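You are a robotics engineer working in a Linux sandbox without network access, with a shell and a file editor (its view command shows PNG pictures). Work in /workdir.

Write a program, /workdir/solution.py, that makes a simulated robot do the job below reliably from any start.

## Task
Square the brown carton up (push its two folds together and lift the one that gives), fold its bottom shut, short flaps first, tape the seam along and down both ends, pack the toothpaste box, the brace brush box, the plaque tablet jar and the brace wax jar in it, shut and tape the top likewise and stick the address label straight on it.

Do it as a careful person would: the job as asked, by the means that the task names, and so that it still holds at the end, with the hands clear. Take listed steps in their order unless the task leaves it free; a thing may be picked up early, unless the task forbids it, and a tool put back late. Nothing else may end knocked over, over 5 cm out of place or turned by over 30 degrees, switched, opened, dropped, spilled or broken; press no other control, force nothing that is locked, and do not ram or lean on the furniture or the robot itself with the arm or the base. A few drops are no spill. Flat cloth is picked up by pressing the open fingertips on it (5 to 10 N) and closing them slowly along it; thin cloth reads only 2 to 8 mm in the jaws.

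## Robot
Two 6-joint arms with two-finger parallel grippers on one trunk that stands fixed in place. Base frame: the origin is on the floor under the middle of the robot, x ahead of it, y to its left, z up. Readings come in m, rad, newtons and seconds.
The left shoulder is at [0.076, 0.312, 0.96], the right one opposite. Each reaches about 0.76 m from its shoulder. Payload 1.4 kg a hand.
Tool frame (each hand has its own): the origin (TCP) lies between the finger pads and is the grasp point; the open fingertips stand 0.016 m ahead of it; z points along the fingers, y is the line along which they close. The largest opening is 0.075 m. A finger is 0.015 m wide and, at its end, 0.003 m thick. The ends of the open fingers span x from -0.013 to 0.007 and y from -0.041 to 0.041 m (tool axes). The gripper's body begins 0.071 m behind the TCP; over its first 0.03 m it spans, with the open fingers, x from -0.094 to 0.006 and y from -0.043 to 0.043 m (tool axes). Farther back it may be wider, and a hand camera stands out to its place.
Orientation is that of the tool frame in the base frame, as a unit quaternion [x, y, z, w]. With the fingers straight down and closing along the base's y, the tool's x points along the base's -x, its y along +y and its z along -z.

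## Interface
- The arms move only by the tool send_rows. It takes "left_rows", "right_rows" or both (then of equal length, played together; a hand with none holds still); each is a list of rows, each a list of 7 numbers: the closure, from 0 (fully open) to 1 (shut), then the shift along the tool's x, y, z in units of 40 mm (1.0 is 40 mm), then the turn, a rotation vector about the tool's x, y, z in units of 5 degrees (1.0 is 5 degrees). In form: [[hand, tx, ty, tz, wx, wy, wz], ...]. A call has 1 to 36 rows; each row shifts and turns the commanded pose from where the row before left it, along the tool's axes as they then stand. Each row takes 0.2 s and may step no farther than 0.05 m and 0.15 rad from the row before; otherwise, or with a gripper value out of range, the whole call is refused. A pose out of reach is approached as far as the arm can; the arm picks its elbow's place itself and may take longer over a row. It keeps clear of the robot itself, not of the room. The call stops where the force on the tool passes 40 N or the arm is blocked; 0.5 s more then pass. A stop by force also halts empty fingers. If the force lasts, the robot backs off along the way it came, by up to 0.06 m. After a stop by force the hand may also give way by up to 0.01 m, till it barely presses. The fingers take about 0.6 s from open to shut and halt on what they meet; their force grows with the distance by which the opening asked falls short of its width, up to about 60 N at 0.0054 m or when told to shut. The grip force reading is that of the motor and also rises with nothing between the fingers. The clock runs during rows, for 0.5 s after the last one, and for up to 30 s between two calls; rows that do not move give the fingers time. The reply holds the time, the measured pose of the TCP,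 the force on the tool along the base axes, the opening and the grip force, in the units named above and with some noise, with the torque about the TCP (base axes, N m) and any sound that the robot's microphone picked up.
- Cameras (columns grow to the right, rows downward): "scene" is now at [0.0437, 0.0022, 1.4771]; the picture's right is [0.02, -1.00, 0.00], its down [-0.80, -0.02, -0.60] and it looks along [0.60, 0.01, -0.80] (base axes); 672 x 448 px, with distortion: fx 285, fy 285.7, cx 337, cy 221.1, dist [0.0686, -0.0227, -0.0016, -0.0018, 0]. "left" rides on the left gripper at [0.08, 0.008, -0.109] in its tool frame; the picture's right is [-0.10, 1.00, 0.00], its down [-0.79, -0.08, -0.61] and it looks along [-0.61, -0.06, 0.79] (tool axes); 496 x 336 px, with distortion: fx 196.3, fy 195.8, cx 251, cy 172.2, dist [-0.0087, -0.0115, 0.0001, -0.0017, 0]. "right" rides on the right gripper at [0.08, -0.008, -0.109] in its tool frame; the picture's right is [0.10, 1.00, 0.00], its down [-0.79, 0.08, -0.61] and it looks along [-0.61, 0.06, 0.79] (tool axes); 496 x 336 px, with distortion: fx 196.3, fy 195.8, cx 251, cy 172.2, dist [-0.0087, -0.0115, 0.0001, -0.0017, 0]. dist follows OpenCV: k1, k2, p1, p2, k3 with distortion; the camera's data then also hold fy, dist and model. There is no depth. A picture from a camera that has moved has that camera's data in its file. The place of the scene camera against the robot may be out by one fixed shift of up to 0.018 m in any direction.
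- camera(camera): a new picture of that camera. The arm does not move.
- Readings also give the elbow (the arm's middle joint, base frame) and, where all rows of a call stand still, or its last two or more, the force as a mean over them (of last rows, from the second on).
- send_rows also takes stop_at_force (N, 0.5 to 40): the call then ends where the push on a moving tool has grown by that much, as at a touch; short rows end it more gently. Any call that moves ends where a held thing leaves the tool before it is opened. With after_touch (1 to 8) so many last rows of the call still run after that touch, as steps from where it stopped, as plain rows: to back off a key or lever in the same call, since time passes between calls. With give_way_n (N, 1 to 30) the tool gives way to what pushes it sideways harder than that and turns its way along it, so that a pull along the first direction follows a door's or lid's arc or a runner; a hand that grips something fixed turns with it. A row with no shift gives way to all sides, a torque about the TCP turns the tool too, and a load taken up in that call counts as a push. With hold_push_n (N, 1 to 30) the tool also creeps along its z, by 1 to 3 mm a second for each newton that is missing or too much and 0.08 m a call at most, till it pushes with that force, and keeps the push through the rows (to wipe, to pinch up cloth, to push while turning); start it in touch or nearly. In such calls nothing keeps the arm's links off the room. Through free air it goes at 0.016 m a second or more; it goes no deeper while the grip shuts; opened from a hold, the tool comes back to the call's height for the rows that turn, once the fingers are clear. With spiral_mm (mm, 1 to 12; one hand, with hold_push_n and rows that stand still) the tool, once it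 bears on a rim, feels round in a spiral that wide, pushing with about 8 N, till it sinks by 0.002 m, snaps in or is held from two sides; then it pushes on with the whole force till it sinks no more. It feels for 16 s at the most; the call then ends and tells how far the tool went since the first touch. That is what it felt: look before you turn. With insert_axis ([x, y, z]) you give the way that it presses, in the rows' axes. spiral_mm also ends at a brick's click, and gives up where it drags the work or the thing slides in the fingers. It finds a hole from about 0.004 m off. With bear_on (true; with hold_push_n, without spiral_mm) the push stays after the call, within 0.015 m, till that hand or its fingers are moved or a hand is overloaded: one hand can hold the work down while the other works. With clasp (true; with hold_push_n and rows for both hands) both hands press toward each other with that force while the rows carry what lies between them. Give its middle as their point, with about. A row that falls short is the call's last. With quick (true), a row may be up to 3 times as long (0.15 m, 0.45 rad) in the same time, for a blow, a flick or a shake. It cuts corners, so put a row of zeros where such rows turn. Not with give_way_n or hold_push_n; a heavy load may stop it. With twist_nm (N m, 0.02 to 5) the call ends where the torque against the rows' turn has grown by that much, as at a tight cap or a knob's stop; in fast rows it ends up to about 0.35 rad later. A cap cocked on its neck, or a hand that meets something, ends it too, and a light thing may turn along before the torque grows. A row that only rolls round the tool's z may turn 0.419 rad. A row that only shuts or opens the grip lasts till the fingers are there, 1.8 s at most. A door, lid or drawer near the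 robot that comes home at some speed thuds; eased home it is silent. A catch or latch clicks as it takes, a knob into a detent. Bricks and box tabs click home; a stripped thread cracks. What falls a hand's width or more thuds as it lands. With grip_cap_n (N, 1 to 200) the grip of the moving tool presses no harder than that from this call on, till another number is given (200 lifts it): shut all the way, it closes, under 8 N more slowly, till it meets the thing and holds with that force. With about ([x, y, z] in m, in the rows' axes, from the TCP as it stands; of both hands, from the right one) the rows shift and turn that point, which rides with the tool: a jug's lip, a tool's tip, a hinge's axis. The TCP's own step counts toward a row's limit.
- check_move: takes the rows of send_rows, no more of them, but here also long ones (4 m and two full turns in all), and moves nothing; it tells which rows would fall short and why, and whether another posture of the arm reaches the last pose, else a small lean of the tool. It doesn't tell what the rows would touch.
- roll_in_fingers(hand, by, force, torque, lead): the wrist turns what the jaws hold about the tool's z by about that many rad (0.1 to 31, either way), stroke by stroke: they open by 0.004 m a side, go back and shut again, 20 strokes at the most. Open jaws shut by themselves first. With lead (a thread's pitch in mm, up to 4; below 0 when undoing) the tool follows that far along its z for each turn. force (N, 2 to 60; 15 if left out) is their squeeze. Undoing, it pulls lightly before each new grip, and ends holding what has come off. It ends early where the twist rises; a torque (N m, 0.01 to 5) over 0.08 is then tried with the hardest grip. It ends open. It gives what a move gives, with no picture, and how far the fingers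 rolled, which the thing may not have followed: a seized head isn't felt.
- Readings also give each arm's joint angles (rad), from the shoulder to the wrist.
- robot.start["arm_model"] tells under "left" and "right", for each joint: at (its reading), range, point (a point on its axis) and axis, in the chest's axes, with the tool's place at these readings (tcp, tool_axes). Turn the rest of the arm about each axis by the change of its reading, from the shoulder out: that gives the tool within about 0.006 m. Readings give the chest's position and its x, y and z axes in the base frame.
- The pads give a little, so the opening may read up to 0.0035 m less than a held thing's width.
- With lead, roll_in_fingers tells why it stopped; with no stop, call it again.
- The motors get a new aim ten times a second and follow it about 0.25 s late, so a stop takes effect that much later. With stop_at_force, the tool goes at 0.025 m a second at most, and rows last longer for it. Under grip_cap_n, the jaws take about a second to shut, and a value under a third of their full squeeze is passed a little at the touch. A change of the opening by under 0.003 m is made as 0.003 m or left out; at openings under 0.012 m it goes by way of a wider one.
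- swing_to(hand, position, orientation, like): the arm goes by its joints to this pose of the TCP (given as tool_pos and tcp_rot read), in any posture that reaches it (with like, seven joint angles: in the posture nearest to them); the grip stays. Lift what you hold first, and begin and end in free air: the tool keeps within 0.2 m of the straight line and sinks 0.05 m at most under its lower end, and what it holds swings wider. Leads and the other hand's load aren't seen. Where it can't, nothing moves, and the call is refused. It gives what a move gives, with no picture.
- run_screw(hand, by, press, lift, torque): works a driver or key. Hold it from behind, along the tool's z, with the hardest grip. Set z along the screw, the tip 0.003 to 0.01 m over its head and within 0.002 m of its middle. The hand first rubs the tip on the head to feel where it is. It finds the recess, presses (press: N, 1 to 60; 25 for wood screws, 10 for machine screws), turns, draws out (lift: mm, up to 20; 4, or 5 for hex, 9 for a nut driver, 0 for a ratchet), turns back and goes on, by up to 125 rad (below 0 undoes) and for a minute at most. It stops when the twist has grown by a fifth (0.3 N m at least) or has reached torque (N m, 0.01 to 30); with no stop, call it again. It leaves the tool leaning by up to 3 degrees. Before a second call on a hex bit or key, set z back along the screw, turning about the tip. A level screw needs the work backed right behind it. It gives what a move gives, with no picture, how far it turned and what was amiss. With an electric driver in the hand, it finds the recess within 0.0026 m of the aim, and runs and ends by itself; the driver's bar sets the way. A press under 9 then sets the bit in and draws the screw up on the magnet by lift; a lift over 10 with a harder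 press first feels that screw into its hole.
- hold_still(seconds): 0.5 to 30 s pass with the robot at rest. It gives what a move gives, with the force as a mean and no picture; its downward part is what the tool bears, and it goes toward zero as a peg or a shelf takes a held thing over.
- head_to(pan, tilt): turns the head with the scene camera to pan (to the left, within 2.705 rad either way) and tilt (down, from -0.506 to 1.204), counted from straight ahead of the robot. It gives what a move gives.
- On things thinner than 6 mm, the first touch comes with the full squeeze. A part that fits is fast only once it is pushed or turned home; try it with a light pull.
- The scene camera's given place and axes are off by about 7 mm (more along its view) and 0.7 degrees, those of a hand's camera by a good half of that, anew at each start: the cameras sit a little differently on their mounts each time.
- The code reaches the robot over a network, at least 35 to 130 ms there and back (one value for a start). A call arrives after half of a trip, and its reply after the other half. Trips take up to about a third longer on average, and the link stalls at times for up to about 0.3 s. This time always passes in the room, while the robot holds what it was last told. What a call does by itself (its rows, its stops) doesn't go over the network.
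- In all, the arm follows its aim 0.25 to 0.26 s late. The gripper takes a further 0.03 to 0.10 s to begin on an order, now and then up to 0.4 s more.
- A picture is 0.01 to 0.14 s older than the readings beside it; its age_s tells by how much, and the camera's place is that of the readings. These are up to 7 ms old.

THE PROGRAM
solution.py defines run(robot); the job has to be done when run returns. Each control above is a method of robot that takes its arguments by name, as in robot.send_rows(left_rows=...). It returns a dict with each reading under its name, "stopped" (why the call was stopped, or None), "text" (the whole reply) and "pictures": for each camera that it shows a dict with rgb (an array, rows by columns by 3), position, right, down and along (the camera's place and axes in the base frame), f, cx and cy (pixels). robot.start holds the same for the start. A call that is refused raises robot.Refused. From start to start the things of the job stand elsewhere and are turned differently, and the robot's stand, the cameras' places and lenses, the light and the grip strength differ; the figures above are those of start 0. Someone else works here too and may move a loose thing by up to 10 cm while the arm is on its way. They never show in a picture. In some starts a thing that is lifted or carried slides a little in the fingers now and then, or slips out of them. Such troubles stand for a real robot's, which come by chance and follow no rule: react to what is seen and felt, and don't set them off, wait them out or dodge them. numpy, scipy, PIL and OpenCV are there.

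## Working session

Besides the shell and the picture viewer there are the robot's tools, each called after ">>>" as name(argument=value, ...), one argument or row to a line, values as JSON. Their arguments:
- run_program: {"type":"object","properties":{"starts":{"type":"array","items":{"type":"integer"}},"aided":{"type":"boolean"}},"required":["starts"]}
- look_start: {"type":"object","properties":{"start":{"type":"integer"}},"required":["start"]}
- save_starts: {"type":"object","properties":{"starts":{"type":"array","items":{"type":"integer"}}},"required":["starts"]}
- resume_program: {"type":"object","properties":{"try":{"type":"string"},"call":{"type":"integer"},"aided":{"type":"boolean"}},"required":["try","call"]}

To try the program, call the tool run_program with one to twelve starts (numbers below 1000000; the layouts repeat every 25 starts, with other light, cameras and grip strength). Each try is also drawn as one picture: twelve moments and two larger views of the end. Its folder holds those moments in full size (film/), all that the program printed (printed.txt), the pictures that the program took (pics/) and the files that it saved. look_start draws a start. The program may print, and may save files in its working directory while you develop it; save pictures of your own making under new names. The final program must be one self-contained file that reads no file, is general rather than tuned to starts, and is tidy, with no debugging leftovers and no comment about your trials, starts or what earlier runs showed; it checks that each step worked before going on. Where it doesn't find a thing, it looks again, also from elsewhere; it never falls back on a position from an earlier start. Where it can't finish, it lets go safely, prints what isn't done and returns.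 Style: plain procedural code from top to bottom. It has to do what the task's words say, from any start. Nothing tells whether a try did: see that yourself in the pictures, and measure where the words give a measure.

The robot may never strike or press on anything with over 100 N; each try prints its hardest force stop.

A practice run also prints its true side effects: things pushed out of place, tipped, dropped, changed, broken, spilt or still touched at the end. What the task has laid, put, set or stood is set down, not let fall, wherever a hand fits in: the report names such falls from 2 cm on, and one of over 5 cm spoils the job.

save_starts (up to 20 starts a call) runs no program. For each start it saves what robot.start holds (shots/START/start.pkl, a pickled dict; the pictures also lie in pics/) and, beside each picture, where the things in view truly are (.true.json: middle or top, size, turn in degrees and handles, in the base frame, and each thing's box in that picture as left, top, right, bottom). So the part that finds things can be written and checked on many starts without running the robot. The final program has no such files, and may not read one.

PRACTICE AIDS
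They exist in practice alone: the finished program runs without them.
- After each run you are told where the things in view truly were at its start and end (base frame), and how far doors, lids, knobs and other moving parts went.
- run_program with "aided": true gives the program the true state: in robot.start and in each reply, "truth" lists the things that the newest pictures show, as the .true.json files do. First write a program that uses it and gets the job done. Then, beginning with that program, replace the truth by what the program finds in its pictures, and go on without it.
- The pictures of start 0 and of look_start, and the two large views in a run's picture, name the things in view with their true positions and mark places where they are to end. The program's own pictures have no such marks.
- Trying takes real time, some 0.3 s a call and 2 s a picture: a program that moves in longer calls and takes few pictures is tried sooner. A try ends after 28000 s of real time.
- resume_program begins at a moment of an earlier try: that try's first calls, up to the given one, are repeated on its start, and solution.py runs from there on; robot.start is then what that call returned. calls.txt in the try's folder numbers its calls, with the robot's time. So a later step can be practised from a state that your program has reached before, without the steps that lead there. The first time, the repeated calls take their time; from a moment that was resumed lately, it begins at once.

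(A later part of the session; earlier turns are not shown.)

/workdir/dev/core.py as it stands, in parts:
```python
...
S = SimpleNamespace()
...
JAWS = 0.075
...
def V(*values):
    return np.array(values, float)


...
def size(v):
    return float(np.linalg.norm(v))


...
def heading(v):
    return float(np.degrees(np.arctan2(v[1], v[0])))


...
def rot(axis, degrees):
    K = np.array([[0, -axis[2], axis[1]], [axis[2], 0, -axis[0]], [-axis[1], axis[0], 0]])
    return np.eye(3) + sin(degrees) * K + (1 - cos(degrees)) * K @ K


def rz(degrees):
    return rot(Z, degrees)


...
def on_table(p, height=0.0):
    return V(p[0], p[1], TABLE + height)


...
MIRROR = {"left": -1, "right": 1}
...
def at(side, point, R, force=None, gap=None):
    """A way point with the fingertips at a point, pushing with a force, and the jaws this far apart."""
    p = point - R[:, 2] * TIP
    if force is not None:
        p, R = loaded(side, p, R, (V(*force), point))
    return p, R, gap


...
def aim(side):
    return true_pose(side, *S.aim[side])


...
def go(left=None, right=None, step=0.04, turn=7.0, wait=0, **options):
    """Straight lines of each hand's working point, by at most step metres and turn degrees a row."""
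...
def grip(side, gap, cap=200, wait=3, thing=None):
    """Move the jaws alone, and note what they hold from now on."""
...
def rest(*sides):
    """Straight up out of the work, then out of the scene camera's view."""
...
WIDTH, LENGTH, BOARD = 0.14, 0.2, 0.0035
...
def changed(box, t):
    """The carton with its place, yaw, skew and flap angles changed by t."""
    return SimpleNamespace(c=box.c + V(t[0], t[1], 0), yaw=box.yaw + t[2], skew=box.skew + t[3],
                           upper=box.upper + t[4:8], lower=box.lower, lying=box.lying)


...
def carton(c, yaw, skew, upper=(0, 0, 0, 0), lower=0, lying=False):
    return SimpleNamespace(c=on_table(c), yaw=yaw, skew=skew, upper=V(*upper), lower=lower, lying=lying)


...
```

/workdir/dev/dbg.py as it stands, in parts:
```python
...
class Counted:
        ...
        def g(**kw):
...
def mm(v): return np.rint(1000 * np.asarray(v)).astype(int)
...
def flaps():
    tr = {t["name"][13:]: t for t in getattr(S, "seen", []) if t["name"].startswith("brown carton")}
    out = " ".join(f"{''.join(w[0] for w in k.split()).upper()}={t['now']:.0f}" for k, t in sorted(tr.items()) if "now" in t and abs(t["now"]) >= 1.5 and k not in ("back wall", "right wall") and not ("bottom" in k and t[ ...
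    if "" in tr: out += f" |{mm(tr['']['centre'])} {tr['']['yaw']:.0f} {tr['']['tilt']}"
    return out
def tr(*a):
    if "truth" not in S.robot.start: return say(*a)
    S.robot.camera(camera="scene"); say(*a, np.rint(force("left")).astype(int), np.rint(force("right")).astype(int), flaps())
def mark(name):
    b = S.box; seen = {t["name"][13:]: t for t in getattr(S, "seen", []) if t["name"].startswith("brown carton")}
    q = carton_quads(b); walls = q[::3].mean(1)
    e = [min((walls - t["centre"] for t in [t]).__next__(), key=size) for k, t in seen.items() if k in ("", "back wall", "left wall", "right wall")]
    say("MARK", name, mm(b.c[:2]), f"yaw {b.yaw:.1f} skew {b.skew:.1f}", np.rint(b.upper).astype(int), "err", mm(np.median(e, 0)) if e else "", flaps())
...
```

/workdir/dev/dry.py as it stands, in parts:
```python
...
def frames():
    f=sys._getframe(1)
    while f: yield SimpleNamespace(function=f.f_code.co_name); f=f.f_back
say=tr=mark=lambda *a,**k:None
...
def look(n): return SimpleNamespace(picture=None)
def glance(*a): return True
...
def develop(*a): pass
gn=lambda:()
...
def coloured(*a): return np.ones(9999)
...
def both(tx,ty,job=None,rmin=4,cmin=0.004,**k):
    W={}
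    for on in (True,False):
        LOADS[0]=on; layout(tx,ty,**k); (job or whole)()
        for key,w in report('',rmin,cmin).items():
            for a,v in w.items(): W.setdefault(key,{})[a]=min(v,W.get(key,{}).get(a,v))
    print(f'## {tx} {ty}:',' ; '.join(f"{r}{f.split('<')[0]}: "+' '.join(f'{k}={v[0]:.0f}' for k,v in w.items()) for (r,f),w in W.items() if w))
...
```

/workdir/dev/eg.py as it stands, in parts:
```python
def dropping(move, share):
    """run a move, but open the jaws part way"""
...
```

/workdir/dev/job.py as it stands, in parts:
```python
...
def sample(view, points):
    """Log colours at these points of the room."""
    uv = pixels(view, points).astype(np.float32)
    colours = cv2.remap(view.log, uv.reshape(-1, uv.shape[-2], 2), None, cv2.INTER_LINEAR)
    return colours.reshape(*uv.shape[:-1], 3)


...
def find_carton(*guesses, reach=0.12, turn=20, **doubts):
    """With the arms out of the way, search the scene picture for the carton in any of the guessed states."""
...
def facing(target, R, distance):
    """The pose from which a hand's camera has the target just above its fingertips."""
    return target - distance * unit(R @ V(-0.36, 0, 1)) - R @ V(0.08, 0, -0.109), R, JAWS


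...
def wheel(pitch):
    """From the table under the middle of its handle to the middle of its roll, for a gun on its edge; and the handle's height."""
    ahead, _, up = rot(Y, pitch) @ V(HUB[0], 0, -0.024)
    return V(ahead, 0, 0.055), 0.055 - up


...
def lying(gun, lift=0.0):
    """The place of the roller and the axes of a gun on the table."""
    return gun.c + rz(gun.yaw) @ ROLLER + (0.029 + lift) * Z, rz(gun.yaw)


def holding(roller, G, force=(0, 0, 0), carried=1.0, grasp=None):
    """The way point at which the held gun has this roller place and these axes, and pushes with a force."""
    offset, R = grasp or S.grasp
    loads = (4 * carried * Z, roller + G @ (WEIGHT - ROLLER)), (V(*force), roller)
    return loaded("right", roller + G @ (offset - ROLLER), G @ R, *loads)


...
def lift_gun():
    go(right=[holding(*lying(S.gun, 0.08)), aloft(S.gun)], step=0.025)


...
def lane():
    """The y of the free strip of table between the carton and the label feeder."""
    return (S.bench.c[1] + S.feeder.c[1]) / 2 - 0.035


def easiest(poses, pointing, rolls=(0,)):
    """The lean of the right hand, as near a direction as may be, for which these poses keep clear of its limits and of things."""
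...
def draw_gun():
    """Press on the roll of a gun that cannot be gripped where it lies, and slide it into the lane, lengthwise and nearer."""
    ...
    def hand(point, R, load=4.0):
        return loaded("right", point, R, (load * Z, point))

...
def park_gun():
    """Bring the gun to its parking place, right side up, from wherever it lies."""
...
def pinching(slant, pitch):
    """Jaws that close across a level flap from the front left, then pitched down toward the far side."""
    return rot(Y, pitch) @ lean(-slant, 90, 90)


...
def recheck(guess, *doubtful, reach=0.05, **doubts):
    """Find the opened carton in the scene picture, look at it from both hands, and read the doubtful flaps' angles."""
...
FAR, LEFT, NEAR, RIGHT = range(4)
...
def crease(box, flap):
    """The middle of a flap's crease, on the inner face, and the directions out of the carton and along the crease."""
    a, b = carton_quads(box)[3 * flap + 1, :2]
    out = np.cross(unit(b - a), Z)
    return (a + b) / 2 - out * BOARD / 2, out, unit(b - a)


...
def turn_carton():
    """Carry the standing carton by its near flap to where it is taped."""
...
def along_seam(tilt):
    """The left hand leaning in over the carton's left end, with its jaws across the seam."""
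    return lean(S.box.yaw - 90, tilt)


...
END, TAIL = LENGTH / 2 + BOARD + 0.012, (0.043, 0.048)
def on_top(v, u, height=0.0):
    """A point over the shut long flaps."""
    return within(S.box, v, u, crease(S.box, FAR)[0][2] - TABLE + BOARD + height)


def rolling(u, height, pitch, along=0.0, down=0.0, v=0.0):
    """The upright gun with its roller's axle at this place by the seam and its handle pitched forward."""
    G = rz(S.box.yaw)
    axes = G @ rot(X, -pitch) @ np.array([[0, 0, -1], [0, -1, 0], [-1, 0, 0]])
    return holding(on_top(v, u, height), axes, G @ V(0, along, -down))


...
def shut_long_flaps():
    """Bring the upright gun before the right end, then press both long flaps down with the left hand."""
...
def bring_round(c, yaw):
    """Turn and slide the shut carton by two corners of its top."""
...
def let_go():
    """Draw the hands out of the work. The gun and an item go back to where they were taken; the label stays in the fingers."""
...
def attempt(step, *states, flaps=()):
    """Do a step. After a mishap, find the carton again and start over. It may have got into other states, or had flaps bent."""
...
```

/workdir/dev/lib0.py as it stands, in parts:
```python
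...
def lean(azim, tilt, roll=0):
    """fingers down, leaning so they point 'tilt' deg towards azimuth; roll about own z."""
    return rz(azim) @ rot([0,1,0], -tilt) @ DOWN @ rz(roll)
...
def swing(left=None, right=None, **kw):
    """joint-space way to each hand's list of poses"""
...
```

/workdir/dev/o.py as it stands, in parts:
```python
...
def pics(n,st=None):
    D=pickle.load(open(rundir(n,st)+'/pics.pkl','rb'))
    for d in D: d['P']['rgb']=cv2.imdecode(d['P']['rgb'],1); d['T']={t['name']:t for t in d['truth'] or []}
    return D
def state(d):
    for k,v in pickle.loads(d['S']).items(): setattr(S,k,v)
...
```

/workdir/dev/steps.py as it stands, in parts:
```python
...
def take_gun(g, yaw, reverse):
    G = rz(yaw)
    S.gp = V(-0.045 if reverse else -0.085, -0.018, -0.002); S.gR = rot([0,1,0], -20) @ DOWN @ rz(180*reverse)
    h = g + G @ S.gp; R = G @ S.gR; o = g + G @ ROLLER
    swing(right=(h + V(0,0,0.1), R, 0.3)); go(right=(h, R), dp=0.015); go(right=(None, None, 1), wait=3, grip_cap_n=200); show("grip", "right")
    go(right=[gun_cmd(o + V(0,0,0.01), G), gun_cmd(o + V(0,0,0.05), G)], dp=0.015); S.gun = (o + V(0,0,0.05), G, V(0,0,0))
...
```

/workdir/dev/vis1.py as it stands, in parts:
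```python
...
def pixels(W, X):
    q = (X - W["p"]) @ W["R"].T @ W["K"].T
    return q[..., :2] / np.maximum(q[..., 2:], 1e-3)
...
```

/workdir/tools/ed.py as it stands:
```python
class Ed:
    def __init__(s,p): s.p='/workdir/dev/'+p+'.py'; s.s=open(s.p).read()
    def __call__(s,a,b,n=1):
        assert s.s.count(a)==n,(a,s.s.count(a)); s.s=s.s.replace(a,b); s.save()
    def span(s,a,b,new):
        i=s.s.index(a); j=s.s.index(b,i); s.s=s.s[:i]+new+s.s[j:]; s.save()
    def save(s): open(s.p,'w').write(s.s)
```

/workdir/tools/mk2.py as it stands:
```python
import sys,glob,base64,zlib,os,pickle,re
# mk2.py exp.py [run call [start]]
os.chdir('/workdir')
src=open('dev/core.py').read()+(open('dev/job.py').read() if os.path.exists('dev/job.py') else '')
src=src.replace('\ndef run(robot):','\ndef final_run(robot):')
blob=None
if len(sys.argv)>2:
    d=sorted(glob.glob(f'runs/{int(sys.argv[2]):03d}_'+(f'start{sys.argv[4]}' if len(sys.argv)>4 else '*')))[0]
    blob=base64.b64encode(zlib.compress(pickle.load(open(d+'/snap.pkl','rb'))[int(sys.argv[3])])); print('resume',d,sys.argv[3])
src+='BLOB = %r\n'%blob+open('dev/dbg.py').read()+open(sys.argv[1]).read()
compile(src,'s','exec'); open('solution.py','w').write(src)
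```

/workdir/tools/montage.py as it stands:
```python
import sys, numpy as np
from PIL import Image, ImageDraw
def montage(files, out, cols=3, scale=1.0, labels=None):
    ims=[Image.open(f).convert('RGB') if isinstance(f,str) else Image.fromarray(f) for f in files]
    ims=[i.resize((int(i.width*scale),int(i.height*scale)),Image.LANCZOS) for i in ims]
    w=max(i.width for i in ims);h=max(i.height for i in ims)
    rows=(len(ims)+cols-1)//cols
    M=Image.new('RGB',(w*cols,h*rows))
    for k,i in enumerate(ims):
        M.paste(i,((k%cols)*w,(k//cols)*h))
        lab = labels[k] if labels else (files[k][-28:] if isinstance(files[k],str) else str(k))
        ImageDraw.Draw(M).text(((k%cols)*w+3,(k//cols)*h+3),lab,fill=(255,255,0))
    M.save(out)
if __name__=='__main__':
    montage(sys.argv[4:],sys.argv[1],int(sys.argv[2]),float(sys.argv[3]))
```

```bash
cd /workdir && python3 - <<'EOF'
import sys; sys.path.insert(0,'tools')
from ed import Ed
e=Ed('job')
e('''    shares = [coloured(S.view, "orange", seam).mean()]
    for side, R in (("left", along_seam(25)), ("right", lean(80, 45, -30))):
        end = -MIRROR[side] * (LENGTH / 2 + BOARD)
        swing(**{side: facing(on_top(0, end, -0.02), R, 0.26)}, wait=1)
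        view = look(side)
        there = glance(side, view)
        tail = np.array([on_top(v, end, -depth) for v in (-0.008, 0, 0.008) for depth in np.linspace(0.012, 0.03, 7)])
        shares.append(coloured(develop(side, view.picture), "orange", tail).mean()); say("  tail", side, there, round(shares[-1], 2))
        rest(side)
    pass; say("  seam", shares[0])
    return shares[0] > 0.9
''','''    return coloured(S.view, "orange", seam).mean() > 0.9 and tail("left", along_seam(25)) and tail("right", lean(80, 45, -30))
''')
e('''def check_tape():
    """Look at the seam from the head and at each end from a hand. Tells whether there is tape on all three."""
''','''def tail(side, R):
    """Look from a hand at its end of the carton. Tells whether the middle is more orange than the bare card beside it."""
    def warmth(*across):
        colours = sample(view, np.array([on_top(v, end, -depth) for v in across for depth in np.linspace(0.012, 0.03, 7)]))
        return colours[:, 0] - colours[:, 2]

    end = -MIRROR[side] * (LENGTH / 2 + BOARD)
    swing(**{side: facing(on_top(0, end, -0.02), R, 0.26)}, wait=1)
    view = look(side)
    rest(side)
    glance(side, view)
    view = develop(side, view.picture); say("  tail", side, np.round(np.percentile(warmth(-0.008, 0, 0.008), [0, 20, 50]) - np.median(warmth(-0.05, -0.04, 0.04, 0.05)), 2))
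    return np.percentile(warmth(-0.008, 0, 0.008), 20) > np.median(warmth(-0.05, -0.04, 0.04, 0.05)) + 0.07


def check_tape():
    """Look at the seam from the head and at each end from a hand. Tells whether there is tape on all three."""
''')
e('''    go(right=holding(*lying(place, -0.002), carried=0), step=0.005)
''','''    go(right=holding(*lying(place, max(-0.002, -0.005 - S.grasp[0][2])), carried=0), step=0.005)
''')
EOF
cat dev/dry.py; cat > tmp/nose.py <<'EOF'
exec(open('/workdir/dev/o.py').read())
D=pics(123,1548); ims=[]
for d in D:
    if d['name']=='right' and 178<d['n']<198 or d['name']=='right' and 20<d['n']<30:
        state(d); v=develop('right',d['P']); g=S.gun
        xs=np.arange(-0.09,0.28,0.0005); ys=np.arange(0.1,-0.08,-0.0005)
        P=g.c+np.stack(np.broadcast_arrays(xs[None,:],ys[:,None],0.055),-1)@rz(g.yaw).T
        ims.append(cv2.remap(v.rgb,pixels(v,P).astype(np.float32),None,cv2.INTER_CUBIC))
for d in D:
    if d['n'] in (191,224,231,238):
        im=d['P']['rgb']; c=im[40:170,380:500] if d['n']>200 else im[170:300,380:500]
        ims.append(cv2.resize(c,None,fx=3,fy=3,interpolation=cv2.INTER_CUBIC))
montage(ims,'/workdir/tmp/m.png',3,0.8,None)
EOF
python3 tmp/nose.py
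```

```text
"""dry run: perfect robot, no vision; logs joint room and clearances per function"""
exec(open('/workdir/dev/o.py').read()); exec(open('/workdir/dev/balls.py').read())
import inspect as _i, collections
LOG=[]
def frames():
    f=sys._getframe(1)
    while f: yield SimpleNamespace(function=f.f_code.co_name); f=f.f_back
say=tr=mark=lambda *a,**k:None
where=lab=lambda:()
def require(c,w): pass
def look(n): return SimpleNamespace(picture=None)
def glance(*a): return True
def find_carton(*g,**k): rest(); S.box=S.guess=g[0]; return S.box
def see_gun(v,near,r): return SimpleNamespace(c=S.gun.c,yaw=S.gun.yaw,side=getattr(S.gun,"side",1))
def seat_gun(): return True
def develop(*a): pass
gn=lambda:()
def see_item(v,item,near,r):
    o={'blue':(0.098,0),'green':(0.015,0),'purple':(-0.08,0.04),'orange':(-0.08,-0.038)}[item.colour]
    return SimpleNamespace(c=S.tray.c+V(*o,0),yaw=270 if item.off_middle else None,sides=item.sides,score=1)
def overhang(*a): return 0
def coloured(*a): return np.ones(9999)
def patch(v,colour,h,sides,near,*a,**k): return SimpleNamespace(c=on_table(near),yaw=k.get('yaw',0))
def seen_from(*a): return None
def read_pose(side): return S.aim[side]
def opening(side): return S.gap[side] or 0.02
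def play(paths,**o):
    names=[f.function for f in frames() if f.function not in ('play','travel','go','swing','grip','<module>','whole','both','slide','drag','<dictcomp>','attempt','<lambda>')]
    for k in range(max(map(len,paths.values()))):
        dev={}
        for side,path in paths.items():
            q,Q,g=path[min(k,len(path)-1)]; p,R=WANT.get(q.tobytes(),(q,Q)); a,A=S.aim[side]; S.aim[side]=(q,Q); S.gap[side]=g; dev[side]=(size(q-p+(Q-R)@S.pivot[side]),size(turn_of(R.T@Q)),size(q-a),size(turn_of(A.T@Q)))
        LOG.append(SimpleNamespace(f='<'.join(names[:2]),moving=list(paths),dev=dev,aim=dict(S.aim),gap=dict(S.gap),box=copy.deepcopy(S.box),gun=S.gun,grasp=getattr(S,'grasp',None),round=S.round,call=S.n))
    S.n+=1
_loaded=loaded; LOADS=[True]
def loaded(side,p,R,*l): return _loaded(side,p,R,*l) if LOADS[0] else (p,R)
def layout(tx,ty,fx=0.02,gyaw=0):
    S.x=np.zeros(N); S.aim={s:REST[s] for s in SIDES}; S.gap={s:JAWS for s in SIDES}; S.pivot={s:TIP*Z for s in SIDES}; S.heard=[]; S.taped=False; S.round=0; S.grasp=None; S.n=0; S.held=dict.fromkeys(SIDES)
    S.tray=SimpleNamespace(c=on_table(V(tx,ty)),yaw=90); S.home=S.gun=SimpleNamespace(c=on_table(V(tx-0.087,ty-0.56)),yaw=gyaw); S.feeder=SimpleNamespace(c=on_table(V(tx+fx,ty-0.72)),yaw=0); S.front=tx-0.2
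    S.box=carton(V(tx-0.03,ty-0.25),5,178,lying=True); LOG.clear(); plan()
def limit(side,p,R):
    q=joints(side,p,R); m=np.minimum(q-LIMITS[:,0],LIMITS[:,1]-q); r=room(side,p,R)
    return r,(f'J{m.argmin()+1}' if r>=m.min()-1e-6 else 'trunk')
def slab(A,c,half,h,yaw=0): return from_box(A,SimpleNamespace(c=on_table(c),yaw=yaw),h,half)
def gun_balls(e):
    if e.grasp is None: return placed(GUNB,*lying(e.gun))
    p,R=e.aim['right']; G=R@e.grasp[1].T; return placed(GUNB,p+G@(ROLLER-e.grasp[0]),G)
def report(tag,rmin=4,cmin=0.004,only=None):
    W=collections.OrderedDict(); t=S.tray.c
    card=np.array([(t[0]+0.20+0.6*z+0.02,y,TABLE+z-0.01,0.02) for z in np.arange(0,0.3,0.03) for y in t[1]-0.25+np.arange(-0.2,0.21,0.03)])
    for e in LOG:
        if only and not any(o in e.f for o in only): continue
        B=LOADS[0] or {s:arm_balls(s,*e.aim[s],e.gap[s]) for s in SIDES}; g=gun_balls(e); w=W.setdefault((e.round,e.f),{})
        def note(k,v,lim,sc=1000):
            if v<lim and v*sc<w.get(k,(1e9,))[0]: w[k]=(v*sc,e.call)
        for s in e.moving:
            r,j=limit(s,*e.aim[s]); d=e.dev[s]; note(f'{s[0]}{j}',r,0,1); note(f'{s[0]}{j}mm',-d[0],-0.002); note(f'{s[0]}{j}lean',-d[1],-2,1); note(f'{s[0]}STEP',-d[2],-0.049); note(f'{s[0]}TURN',-d[3],-8.5,1)
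            if LOADS[0]: continue
            A=B[s]
            note(f'{s[0]}-shirts',slab(A,t+V(-0.015,0.23,0),(0.1,0.085),0.063),cmin)
            if 'label' not in e.f: note(f'{s[0]}-feeder',slab(A,S.feeder.c,(0.06,0.06),0.076),cmin)
            note(f'{s[0]}-card',apart(A,card),cmin)
            if e.round==0 or 'stand' in e.f: note(f'{s[0]}-items',min(slab(A,t+V(*o,0),h,z) for o,h,z in (((0.098,0),(0.018,0.0625),0.034),((0.015,0),(0.0225,0.045),0.026),((-0.08,0.04),(0.018,0.018),0.044),((-0.08,-0.038),(0.019,0.019),0.036))),cmin)
            if not(s=='right' and (e.grasp or 'gun' in e.f)): note(f'{s[0]}-gun',apart(A,g),cmin)
            note(f'{s[0]}-table',(A[12:,2]-A[12:,3]).min()-TABLE,0)
        if LOADS[0]:
            if len(e.moving)==2 or 'tape' in e.f or 'label' in e.f: note('AIMS',apart(*[arm_balls(s,*e.aim[s],e.gap[s]) for s in SIDES]),0.02)
            continue
        note('arms',apart(B['left'],B['right']),cmin)
        if e.grasp:
            note('gun-larm',apart(B['left'],g),cmin); note('gun-feeder',slab(g,S.feeder.c,(0.06,0.06),0.076),cmin); note('gun-card',apart(g,card),cmin); note('gun-pole',apart(g,POLE),cmin)
            if 'tape_' not in e.f or 'gun' in e.f or g[-5,2]>TABLE+0.1 and size((g[-5,:3]-e.box.c)[:2])>0.17: note('gun-box',from_box(g,e.box,(0.106 if e.box.lower else 0.176)+0.04*('first' in e.f)) if not e.box.lying else 1,cmin)
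    return W
def both(tx,ty,job=None,rmin=4,cmin=0.004,**k):
    W={}
    for on in (True,False):
        LOADS[0]=on; layout(tx,ty,**k); (job or whole)()
        for key,w in report('',rmin,cmin).items():
            for a,v in w.items(): W.setdefault(key,{})[a]=min(v,W.get(key,{}).get(a,v))
    print(f'## {tx} {ty}:',' ; '.join(f"{r}{f.split('<')[0]}: "+' '.join(f'{k}={v[0]:.0f}' for k,v in w.items()) for (r,f),w in W.items() if w))
def see_label(v,h,near,r,yaw=0): return SimpleNamespace(c=on_table(near) if near.any() else np.zeros(3),yaw=yaw,score=1)
def rips(): S.r=getattr(S,'r',0)+5; return S.r
def felt(side,flap,near): return min(near+14,57.9) if near<57 else 70,LEVER
def recheck(*g,**k): find_carton(*g); return S.box
def whole():
    square_up(); stand_up(); shut_and_tape(); tumble(); S.round=1; stand_up()
    for item in ITEMS: pack(item)
    shut_and_tape(); put_gun_back(); stick_label(); check_label()
TRUTH={}
WANT={}; _reachable=reachable
def reachable(side,p,R):
    q,Q=_reachable(side,p,R)
    if q is not p: WANT[q.tobytes()]=(p,R)
    return q,Q
def by_handle(v,g): return g
def gunjob():
    S.box=S.guess=carton(S.bench.c,S.bench.yaw,90,upper=(50,90,50,90)); S.gun.side=1
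    take_gun("plain"); lay_gun(S.parking); S.gun.side=1; S.grasp=None; rest()
    take_gun("reversed"); shut_long_flaps(); S.box.upper=np.full(4,90.0); rest("left"); go(right=aside()); lay_gun(S.parking); S.grasp=None; rest()
    take_gun("plain"); lay_gun(S.home)
```

View /workdir/tmp/m.png

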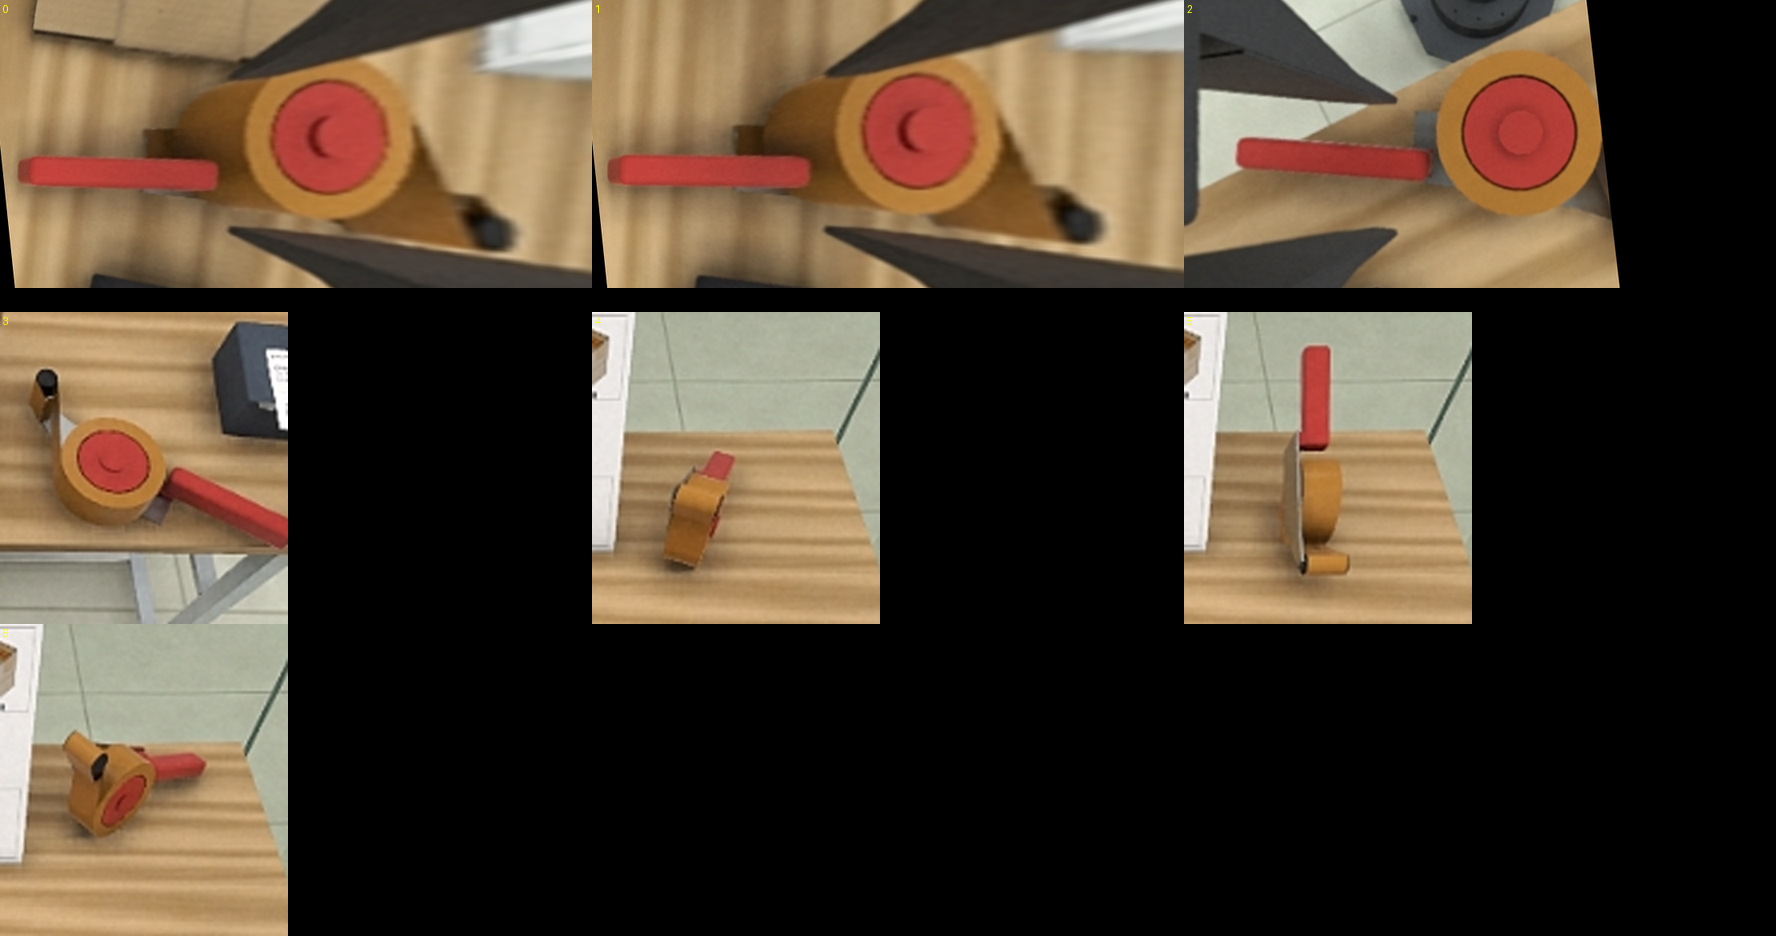

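```bash
cd /workdir && python3 - <<'EOF'
import sys; sys.path.insert(0,'tools')
from ed import Ed
e=Ed('job')
e('''def topple_gun():
''','''def tow_gun():
    """Lower the open jaws along the arc on which the roller of a gun on its edge may be, pinch it and tow the gun into the lane."""
    def arc(R):
        stages = (0.085, 0.14, JAWS), (0.085, 0.09, JAWS), (0.108, 0.03, JAWS), (0.112, -0.05, JAWS), (0.112, -0.05, 0.036)
        return [at("right", axle() + ahead * nose + (up + gap / 2 * abs(R[2, 1])) * Z, R, gap=gap) for ahead, up, gap in stages]

    nose = rz(S.gun.yaw)[:, 0]
    R = easiest(arc, -nose - 1.5 * Z, (90, -90)); say("  tow", mm(axle()))
    swing(right=arc(R)[0])
    go(right=arc(R)[1:], step=0.01); tr("straddled", *gn())
    grip("right", 0, 20, wait=6); tr("pinched", *gn())
    R, goal = rz(-heading(R[:, 2])) @ R, on_table(V(S.front + 0.17, lane()), 0.02)
    go(right=at("right", goal, R), step=0.012, turn=3); tr("towed", *gn())
    go(right=[at("right", goal + lift * Z, R, gap=0.06) for lift in (0.01, 0.15)], step=0.005)


def topple_gun():
''')
e('''def tow_gun():
''','''def axle():
    """The middle of the roll of a gun that stands on its edge."""
    return S.gun.c + rz(S.gun.yaw) @ wheel(S.gun.pitch)[0]


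def tow_gun():
''')
e('''        return [at("right", S.gun.c + G @ middle + along * way + lift * Z, R, gap=0) for along, lift in stages]

    G, (middle, height) = rz(S.gun.yaw), wheel(S.gun.pitch)
    way = -max((1, -1), key=merit) * G[:, 1]; say("  topple", mm(S.gun.c + G @ middle),''','''        return [at("right", axle() + along * way + lift * Z, R, gap=0) for along, lift in stages]

    G, height = rz(S.gun.yaw), wheel(S.gun.pitch)[1]
    way = -max((1, -1), key=merit) * G[:, 1]; say("  topple", mm(axle()),''')
e('''            except Trouble as trouble:
                misses += 1; say("MISHAP", trouble, frames(trouble))
''','''            except Trouble as trouble:
                pass; say("MISHAP", trouble, frames(trouble))
                misses += 1
''')
e('''            (draw_gun if gun.side else topple_gun)()
''','''            if gun.side:
                draw_gun()
            elif axle()[0] > S.front + 0.39 and abs(gun.yaw) > 110:
                tow_gun()
            else:
                topple_gun()
''')
e('''    """Carry the standing carton by its near flap to where it is taped."""
    box, c, yaw = S.box, S.bench.c, S.bench.yaw

    def way(share, lift=0.0, gap=None):
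        moved = changed(box, np.r_[share * (c - box.c)[:2], share * (yaw - box.yaw), np.zeros(5)])
        middle, out, along = crease(moved, NEAR)
        return at("left", middle + out * BOARD / 2 - 0.01 * along + (0.042 + lift) * Z, rz(moved.yaw) @ pinching(45, 90), gap=gap)

    swing(left=way(0, 0.07, 0.05), wait=1)
''','''    """Bring the standing carton to where it is taped, unless it is there. While its top is open, carry it by a long flap."""
    box, c, yaw = S.box, S.bench.c, S.bench.yaw
    flap, angle, apart = (FAR, box.upper[FAR], 0.036) if box.upper[NEAR] > 20 else (NEAR, 0, 0.05)

    def way(share, lift=0.0, gap=None):
        moved = changed(box, np.r_[share * (c - box.c)[:2], share * (yaw - box.yaw), np.zeros(5)])
        (middle, out, _), A = crease(moved, flap), rz(moved.yaw) @ rot(Y, -angle)
        return at("left", middle + out * BOARD / 2 + A @ V(0, 0.01, 0.042 + lift), A @ pinching(45, 90), gap=gap)

    if size(box.c - c) < 0.03 and abs(box.yaw - yaw) < 10:
        return
    if angle > 70:
        return bring_round(c, yaw)
    swing(left=way(0, 0.07, apart), wait=1)
''')
e('''    grip("left", 0.045, wait=3)
    go(left=way(1, 0.07), step=0.02)
''','''    grip("left", apart - 0.005)
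    go(left=way(1, 0.07), step=0.02)
''')
e('''    if S.box.upper[NEAR] > 38:
        return
''','''    if S.box.upper[NEAR] > 38:
        return
    turn_carton()
''')
e('''    if S.box.upper[FAR] > 38:
        return
''','''    if S.box.upper[FAR] > 38:
        return
    turn_carton()
''')
e('''    park_gun()
    take_gun("reversed")
''','''    park_gun()
    turn_carton()
    take_gun("reversed")
''')
EOF
grep -h "MARK \(turn\|near\|far\)" runs/12[23]_*/log.txt | sed 's/\[ */[/g; s/  */ /g' | awk '{printf "%s %s %s %s | ", $3,$4,$5,$7; if ($3=="far") print ""}'
cat > tmp/t.py <<'EOF'
exec(open('/workdir/dev/dry.py').read())
def job():
    for c,yaw,up in ((V(0,0.065,0),27,(52,90,52,90)),(V(0.05,-0.05,0),80,(52,90,52,90)),(V(-0.06,0.03,0),40,(0,90,52,90))):
        for lower in (0,90):
            S.box=S.guess=carton(S.bench.c+c,yaw,90,upper=up,lower=lower); S.round+=1; turn_carton()
def tow():
    S.box=carton(S.bench.c,54,90,upper=(50,90,50,90))
    for c,yaw,p in (((.888,-.312),153,-21),((.901,-.296),180,25),((.919,-.384),123,-21),((.76,-.2),140,48)):
        S.gun=SimpleNamespace(c=on_table(c),yaw=yaw,side=0,pitch=p); S.round+=1; rest()
        try: tow_gun(); print(np.round(S.aim['right'][1][:,2],2),end='')
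        except Trouble as t: print(t)
for t in ((0.42,0.22),(0.47,0.27),(0.53,0.33)): both(*t,job); both(*t,tow)
EOF
python3 tmp/t.py
```

```text
turn [466 -15] 53.9 | near [465 -16] 55.0 | far [468 -13] 55.0 | 
turn [461 -15] 52.6 | near [463 -13] 53.0 | far [463 -13] 52.9 | 
turn [462 20] 54.0 | near [460 17] 56.3 | far [462 19] 56.2 | 
turn [459 17] 52.7 | near [456 17] 55.0 | far [455 17] 54.9 | 
turn [466 -6] 53.2 | near [466 -8] 55.5 | far [467 -5] 55.7 | 
turn [464 -11] 52.9 | near [461 -14] 54.1 | far [462 -14] 53.9 | 
turn [455 -14] 53.6 | near [453 -16] 54.4 | far [455 -14] 54.4 | 
turn [454 -14] 53.2 | near [451 -16] 55.2 | far [451 -15] 55.2 | 
turn [464 18] 54.0 | near [462 16] 55.8 | far [464 19] 56.0 | 
turn [464 20] 53.1 | near [467 22] 54.2 | far [467 23] 54.3 | 
turn [465 19] 53.4 | near [466 21] 53.7 | far [468 24] 54.1 | 
turn [465 18] 52.5 | near [468 20] 53.3 | far [467 21] 53.3 | 
turn [463 14] 53.8 | near [461 12] 55.0 | far [462 15] 55.1 | 
turn [464 -9] 53.9 | near [463 -11] 55.1 | far [465 -8] 55.0 | 
turn [466 -9] 52.6 | near [461 -14] 53.4 | far [461 -13] 53.4 | 
turn [461 -11] 53.5 | near [462 -11] 53.9 | far [463 -9] 53.9 | 
turn [459 -7] 53.0 | near [462 -4] 54.0 | far [461 -4] 53.9 | 
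turn [460 -10] 53.5 | near [459 -11] 54.6 | far [460 -8] 54.6 | 
turn [456 -13] 52.0 | near [456 -13] 53.7 | far [457 -13] 53.7 | 
turn [469 -62] 52.9 | near [466 -64] 56.7 | far [469 -62] 56.7 | 
turn [463 -63] 51.9 | near [462 -64] 52.5 | far [464 -62] 52.4 | 
turn [463 -59] 53.2 | near [462 -60] 53.8 | far [464 -58] 53.9 | 
turn [460 -64] 51.8 | near [460 -63] 52.4 | far [461 -63] 52.5 | 
turn [466 18] 53.5 | near [466 18] 55.1 | far [468 21] 55.4 | 
turn [468 14] 52.5 | near [465 15] 53.9 | far [465 15] 53.8 | 
turn [466 -17] 53.4 | near [463 -20] 54.9 | far [465 -18] 55.3 | 
turn [463 -19] 52.9 | near [462 -20] 53.8 | far [463 -20] 53.7 | 
## 0.42 0.22: 3turn_carton: lJ3lean=-14 lSTEP=-102 lTURN=-19 ; 4turn_carton: lJ3lean=-11 lSTEP=-85 lTURN=-15
[ 0.64  0.   -0.77][ 0.64  0.   -0.77][ 0.91 -0.   -0.42][ 0.96  0.22 -0.19][ 0.64  0.   -0.77][ 0.64  0.   -0.77][ 0.91 -0.   -0.42][ 0.96  0.22 -0.19]## 0.42 0.22: 3tow_gun: rJ4lean=-6 rtrunk=-9 rtrunklean=-10 rJ3lean=-4 r-card=-35 ; 4tow_gun: rJ4lean=-24 rtrunk=-11 rtrunklean=-28 r-card=-27 r-table=-17 ; 1tow_gun: r-card=-20
## 0.47 0.27: 3turn_carton: lJ3lean=-6 lSTEP=-63 lTURN=-11 ; 4turn_carton: lJ3lean=-3 lSTEP=-49
[ 0.64 -0.   -0.77][ 0.64 -0.   -0.77][ 0.91 -0.   -0.42][ 0.87 -0.   -0.5 ][ 0.64 -0.   -0.77][ 0.64 -0.   -0.77][ 0.91 -0.   -0.42][ 0.87 -0.   -0.5 ]## 0.47 0.27: 3tow_gun: rJ4lean=-6 rtrunklean=-3 rtrunk=-1 r-card=-31
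## 0.53 0.33: 3turn_carton: lJ3lean=-6 lSTEP=-63 lTURN=-11 ; 4turn_carton: lJ3lean=-3 lSTEP=-49
[ 0.64 -0.   -0.77][ 0.71 -0.   -0.71][ 0.91 -0.   -0.42][ 0.87 -0.   -0.5 ][ 0.64 -0.   -0.77][ 0.71 -0.   -0.71][ 0.91 -0.   -0.42][ 0.87 -0.   -0.5 ]## 0.53 0.33: 
```

```bash
cd /workdir && python3 - <<'EOF'
import sys; sys.path.insert(0,'tools')
from ed import Ed
e=Ed('job')
e('''    R, goal = rz(-heading(R[:, 2])) @ R, on_table(V(S.front + 0.17, lane()), 0.02)
    go(right=at("right", goal, R),''','''    R, goal = lean(0, 30, 90 * np.sign(R[1, 0])), on_table(V(S.front + 0.19, lane()), 0.02)
    go(right=at("right", goal, R),''')
EOF
cat >> dev/drop.py <<'EOF'
def edge_test(share):
    take_gun("reversed"); lift_gun(); shut_long_flaps()
    dropping(lambda: go(right=[rolling(-END - 0.006, -0.011, -8), rolling(-END - 0.006, 0.006, -5), rolling(-END + 0.006, 0.02, -3)], step=0.005), share)
    let_go(); look("scene"); say("DROPPED", share, *gn()[3:], flaps())
    with suppress(Trouble): find_carton(S.box); recheck(S.box, flaps=8, skew=4); mark("again")
    attempt(park_gun); look("scene"); say("PARKED", *gn()[3:], flaps())
    with suppress(Trouble): recheck(S.box)
    attempt(turn_carton); mark("back")
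def shove(dx, dy, yaw):
    bench = S.bench; S.bench = carton(bench.c + V(dx, dy, 0), yaw, 90); attempt(turn_carton); mark("shoved")
    S.bench = bench; attempt(turn_carton); mark("back")
def edges(*shares):
    for share in shares:
        for _ in range(3):
            try: edge_test(share); break
            except Trouble as t: say("NATURAL", t, frames(t)); let_go(); attempt(park_gun)
EOF
(cat dev/drop.py; cat <<'EOF'
def main():
    S.reply = S.robot.start; S.parking.side = 1
    park_gun(); recheck(S.box); shove(-0.02, 0.035, 27); edges(0.7, 0.1, 0.95)
EOF
) > dev/eg.py; ls runs/110_start21; python3 tools/mk2.py dev/eg.py 110 204 21
```

```text
calls.txt
film.png
log.txt
printed.txt
snap.pkl
solution.py
resume runs/110_start21 204
```

>>> resume_program(
  try="110_start21",
  call=204,
  aided=true,
)

```text
start 21: the program ran to its end; ended at 1131 s after 382 calls; force stops 0; side effects: none; picture: runs/124_start21/film.png
truly, at the start (base frame, m): brown carton middle [0.479, -0.009, 0.742], turned -76.0 degrees; toothpaste box middle [0.607, 0.251, 0.759], turned -89.0 degrees; brown carton inside top [0.436, -0.02, 0.813], turned -76.0 degrees; brace brush box middle [0.524, 0.25, 0.755], turned -89.0 degrees; plaque tablet jar middle [0.428, 0.288, 0.764], turned -89.0 degrees; brace wax jar middle [0.43, 0.21, 0.76], turned -89.0 degrees; address label middle [0.476, -0.485, 0.815], turned -92.0 degrees; folded teal t-shirt middle [0.494, 0.482, 0.792], turned -90.0 degrees; folded teal t-shirt middle [0.495, 0.483, 0.771], turned -89.0 degrees; brown carton back bottom flap middle [0.43, -0.166, 0.751], turned to 0.0 degrees (shut 90.0, open 0.0); folded teal t-shirt middle [0.499, 0.476, 0.75], turned -91.0 degrees; brown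 carton front bottom flap middle [0.395, -0.031, 0.742], turned to 0.0 degrees (shut 90.0, open 0.0); brown carton left bottom flap middle [0.392, -0.001, 0.748], turned to 0.0 degrees (shut 90.0, open 0.0); brown carton back wall middle [0.513, -0.145, 0.751], turned to 178.0 degrees (shut 90.0, open 0.0); brown carton left wall middle [0.471, 0.02, 0.748], turned to 2.0 degrees (shut 90.0, open 0.0); brown carton back top flap middle [0.597, -0.124, 0.751], turned to 0.0 degrees (shut 90.0, open 0.0)
truly, at the end (base frame, m): brown carton middle [0.34, 0.061, 0.861], turned -90.0 degrees; toothpaste box middle [0.607, 0.251, 0.759], turned -89.0 degrees; brown carton inside top [0.412, 0.061, 0.906], turned -90.0 degrees; brace brush box middle [0.524, 0.25, 0.755], turned -89.0 degrees; plaque tablet jar middle [0.428, 0.289, 0.764], turned -89.0 degrees; brace wax jar middle [0.43, 0.211, 0.76], turned -89.0 degrees; address label middle [0.476, -0.485, 0.815], turned -92.0 degrees; brown carton right wall middle [0.411, -0.044, 0.861], turned to 87.2 degrees (shut 90.0, open 0.0); brown carton right bottom flap middle [0.413, -0.008, 0.907], turned to 91.2 degrees (shut 90.0, open 0.0); red tape gun middle [0.599, -0.385, 0.767], turned 92.0 degrees; brown carton back bottom flap middle [0.455, 0.055, 0.934], turned to 51.7 degrees (shut 90.0, open 0.0); folded teal t-shirt middle [0.494, 0.482, 0.792], turned -90.0 degrees; brown carton right top flap middle [0.411, -0.044, 0.779], turned to 0.0 degrees (shut 90.0, open 0.0); folded teal t-shirt middle [0.495, 0.483, 0.771], turned -89.0 degrees; brown carton front bottom flap middle [0.368, 0.061, 0.934], turned to 53.2 degrees (shut 90.0, open 0.0); brown carton back wall middle [0.483, 0.055, 0.861], turned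 to 92.8 degrees (shut 90.0, open 0.0)
truly, parts that move: brown carton back bottom flap turns from 90 (shut) to 0 (open) degrees: 0 at the start, -18.8 to 90.4 on the way, 51.7 at the end; brown carton front bottom flap turns from 90 (shut) to 0 (open) degrees: 0 at the start, -1.5 to 90.4 on the way, 53.2 at the end; brown carton left bottom flap turns from 90 (shut) to 0 (open) degrees: 0 at the start, 0 to 164.1 on the way, 91.3 at the end; brown carton back wall turns from 90 (shut) to 0 (open) degrees: 178 at the start, 45 to 178 on the way, 92.8 at the end; brown carton left wall turns from 90 (shut) to 0 (open) degrees: 2 at the start, 2 to 135 on the way, 87.2 at the end; brown carton back top flap turns from 90 (shut) to 0 (open) degrees: 0 at the start, -0.4 to 4.4 on the way, 0.8 at the end; brown carton left top flap turns from 90 (shut) to 0 (open) degrees: 0 at the start, 0 to 1.4 on the way, 1.4 at the end; brown carton front top flap turns from 90 (shut) to 0 (open) degrees: 0 at the start, -3.1 to 4.5 on the way, 1.3 at the end
[586] FAILED Trouble('the tape gun is not to be seen') ['main:2149', 'edges:2146', 'attempt:1958', 'park_gun:1057', 'find_gun:846', 'require:30']
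```

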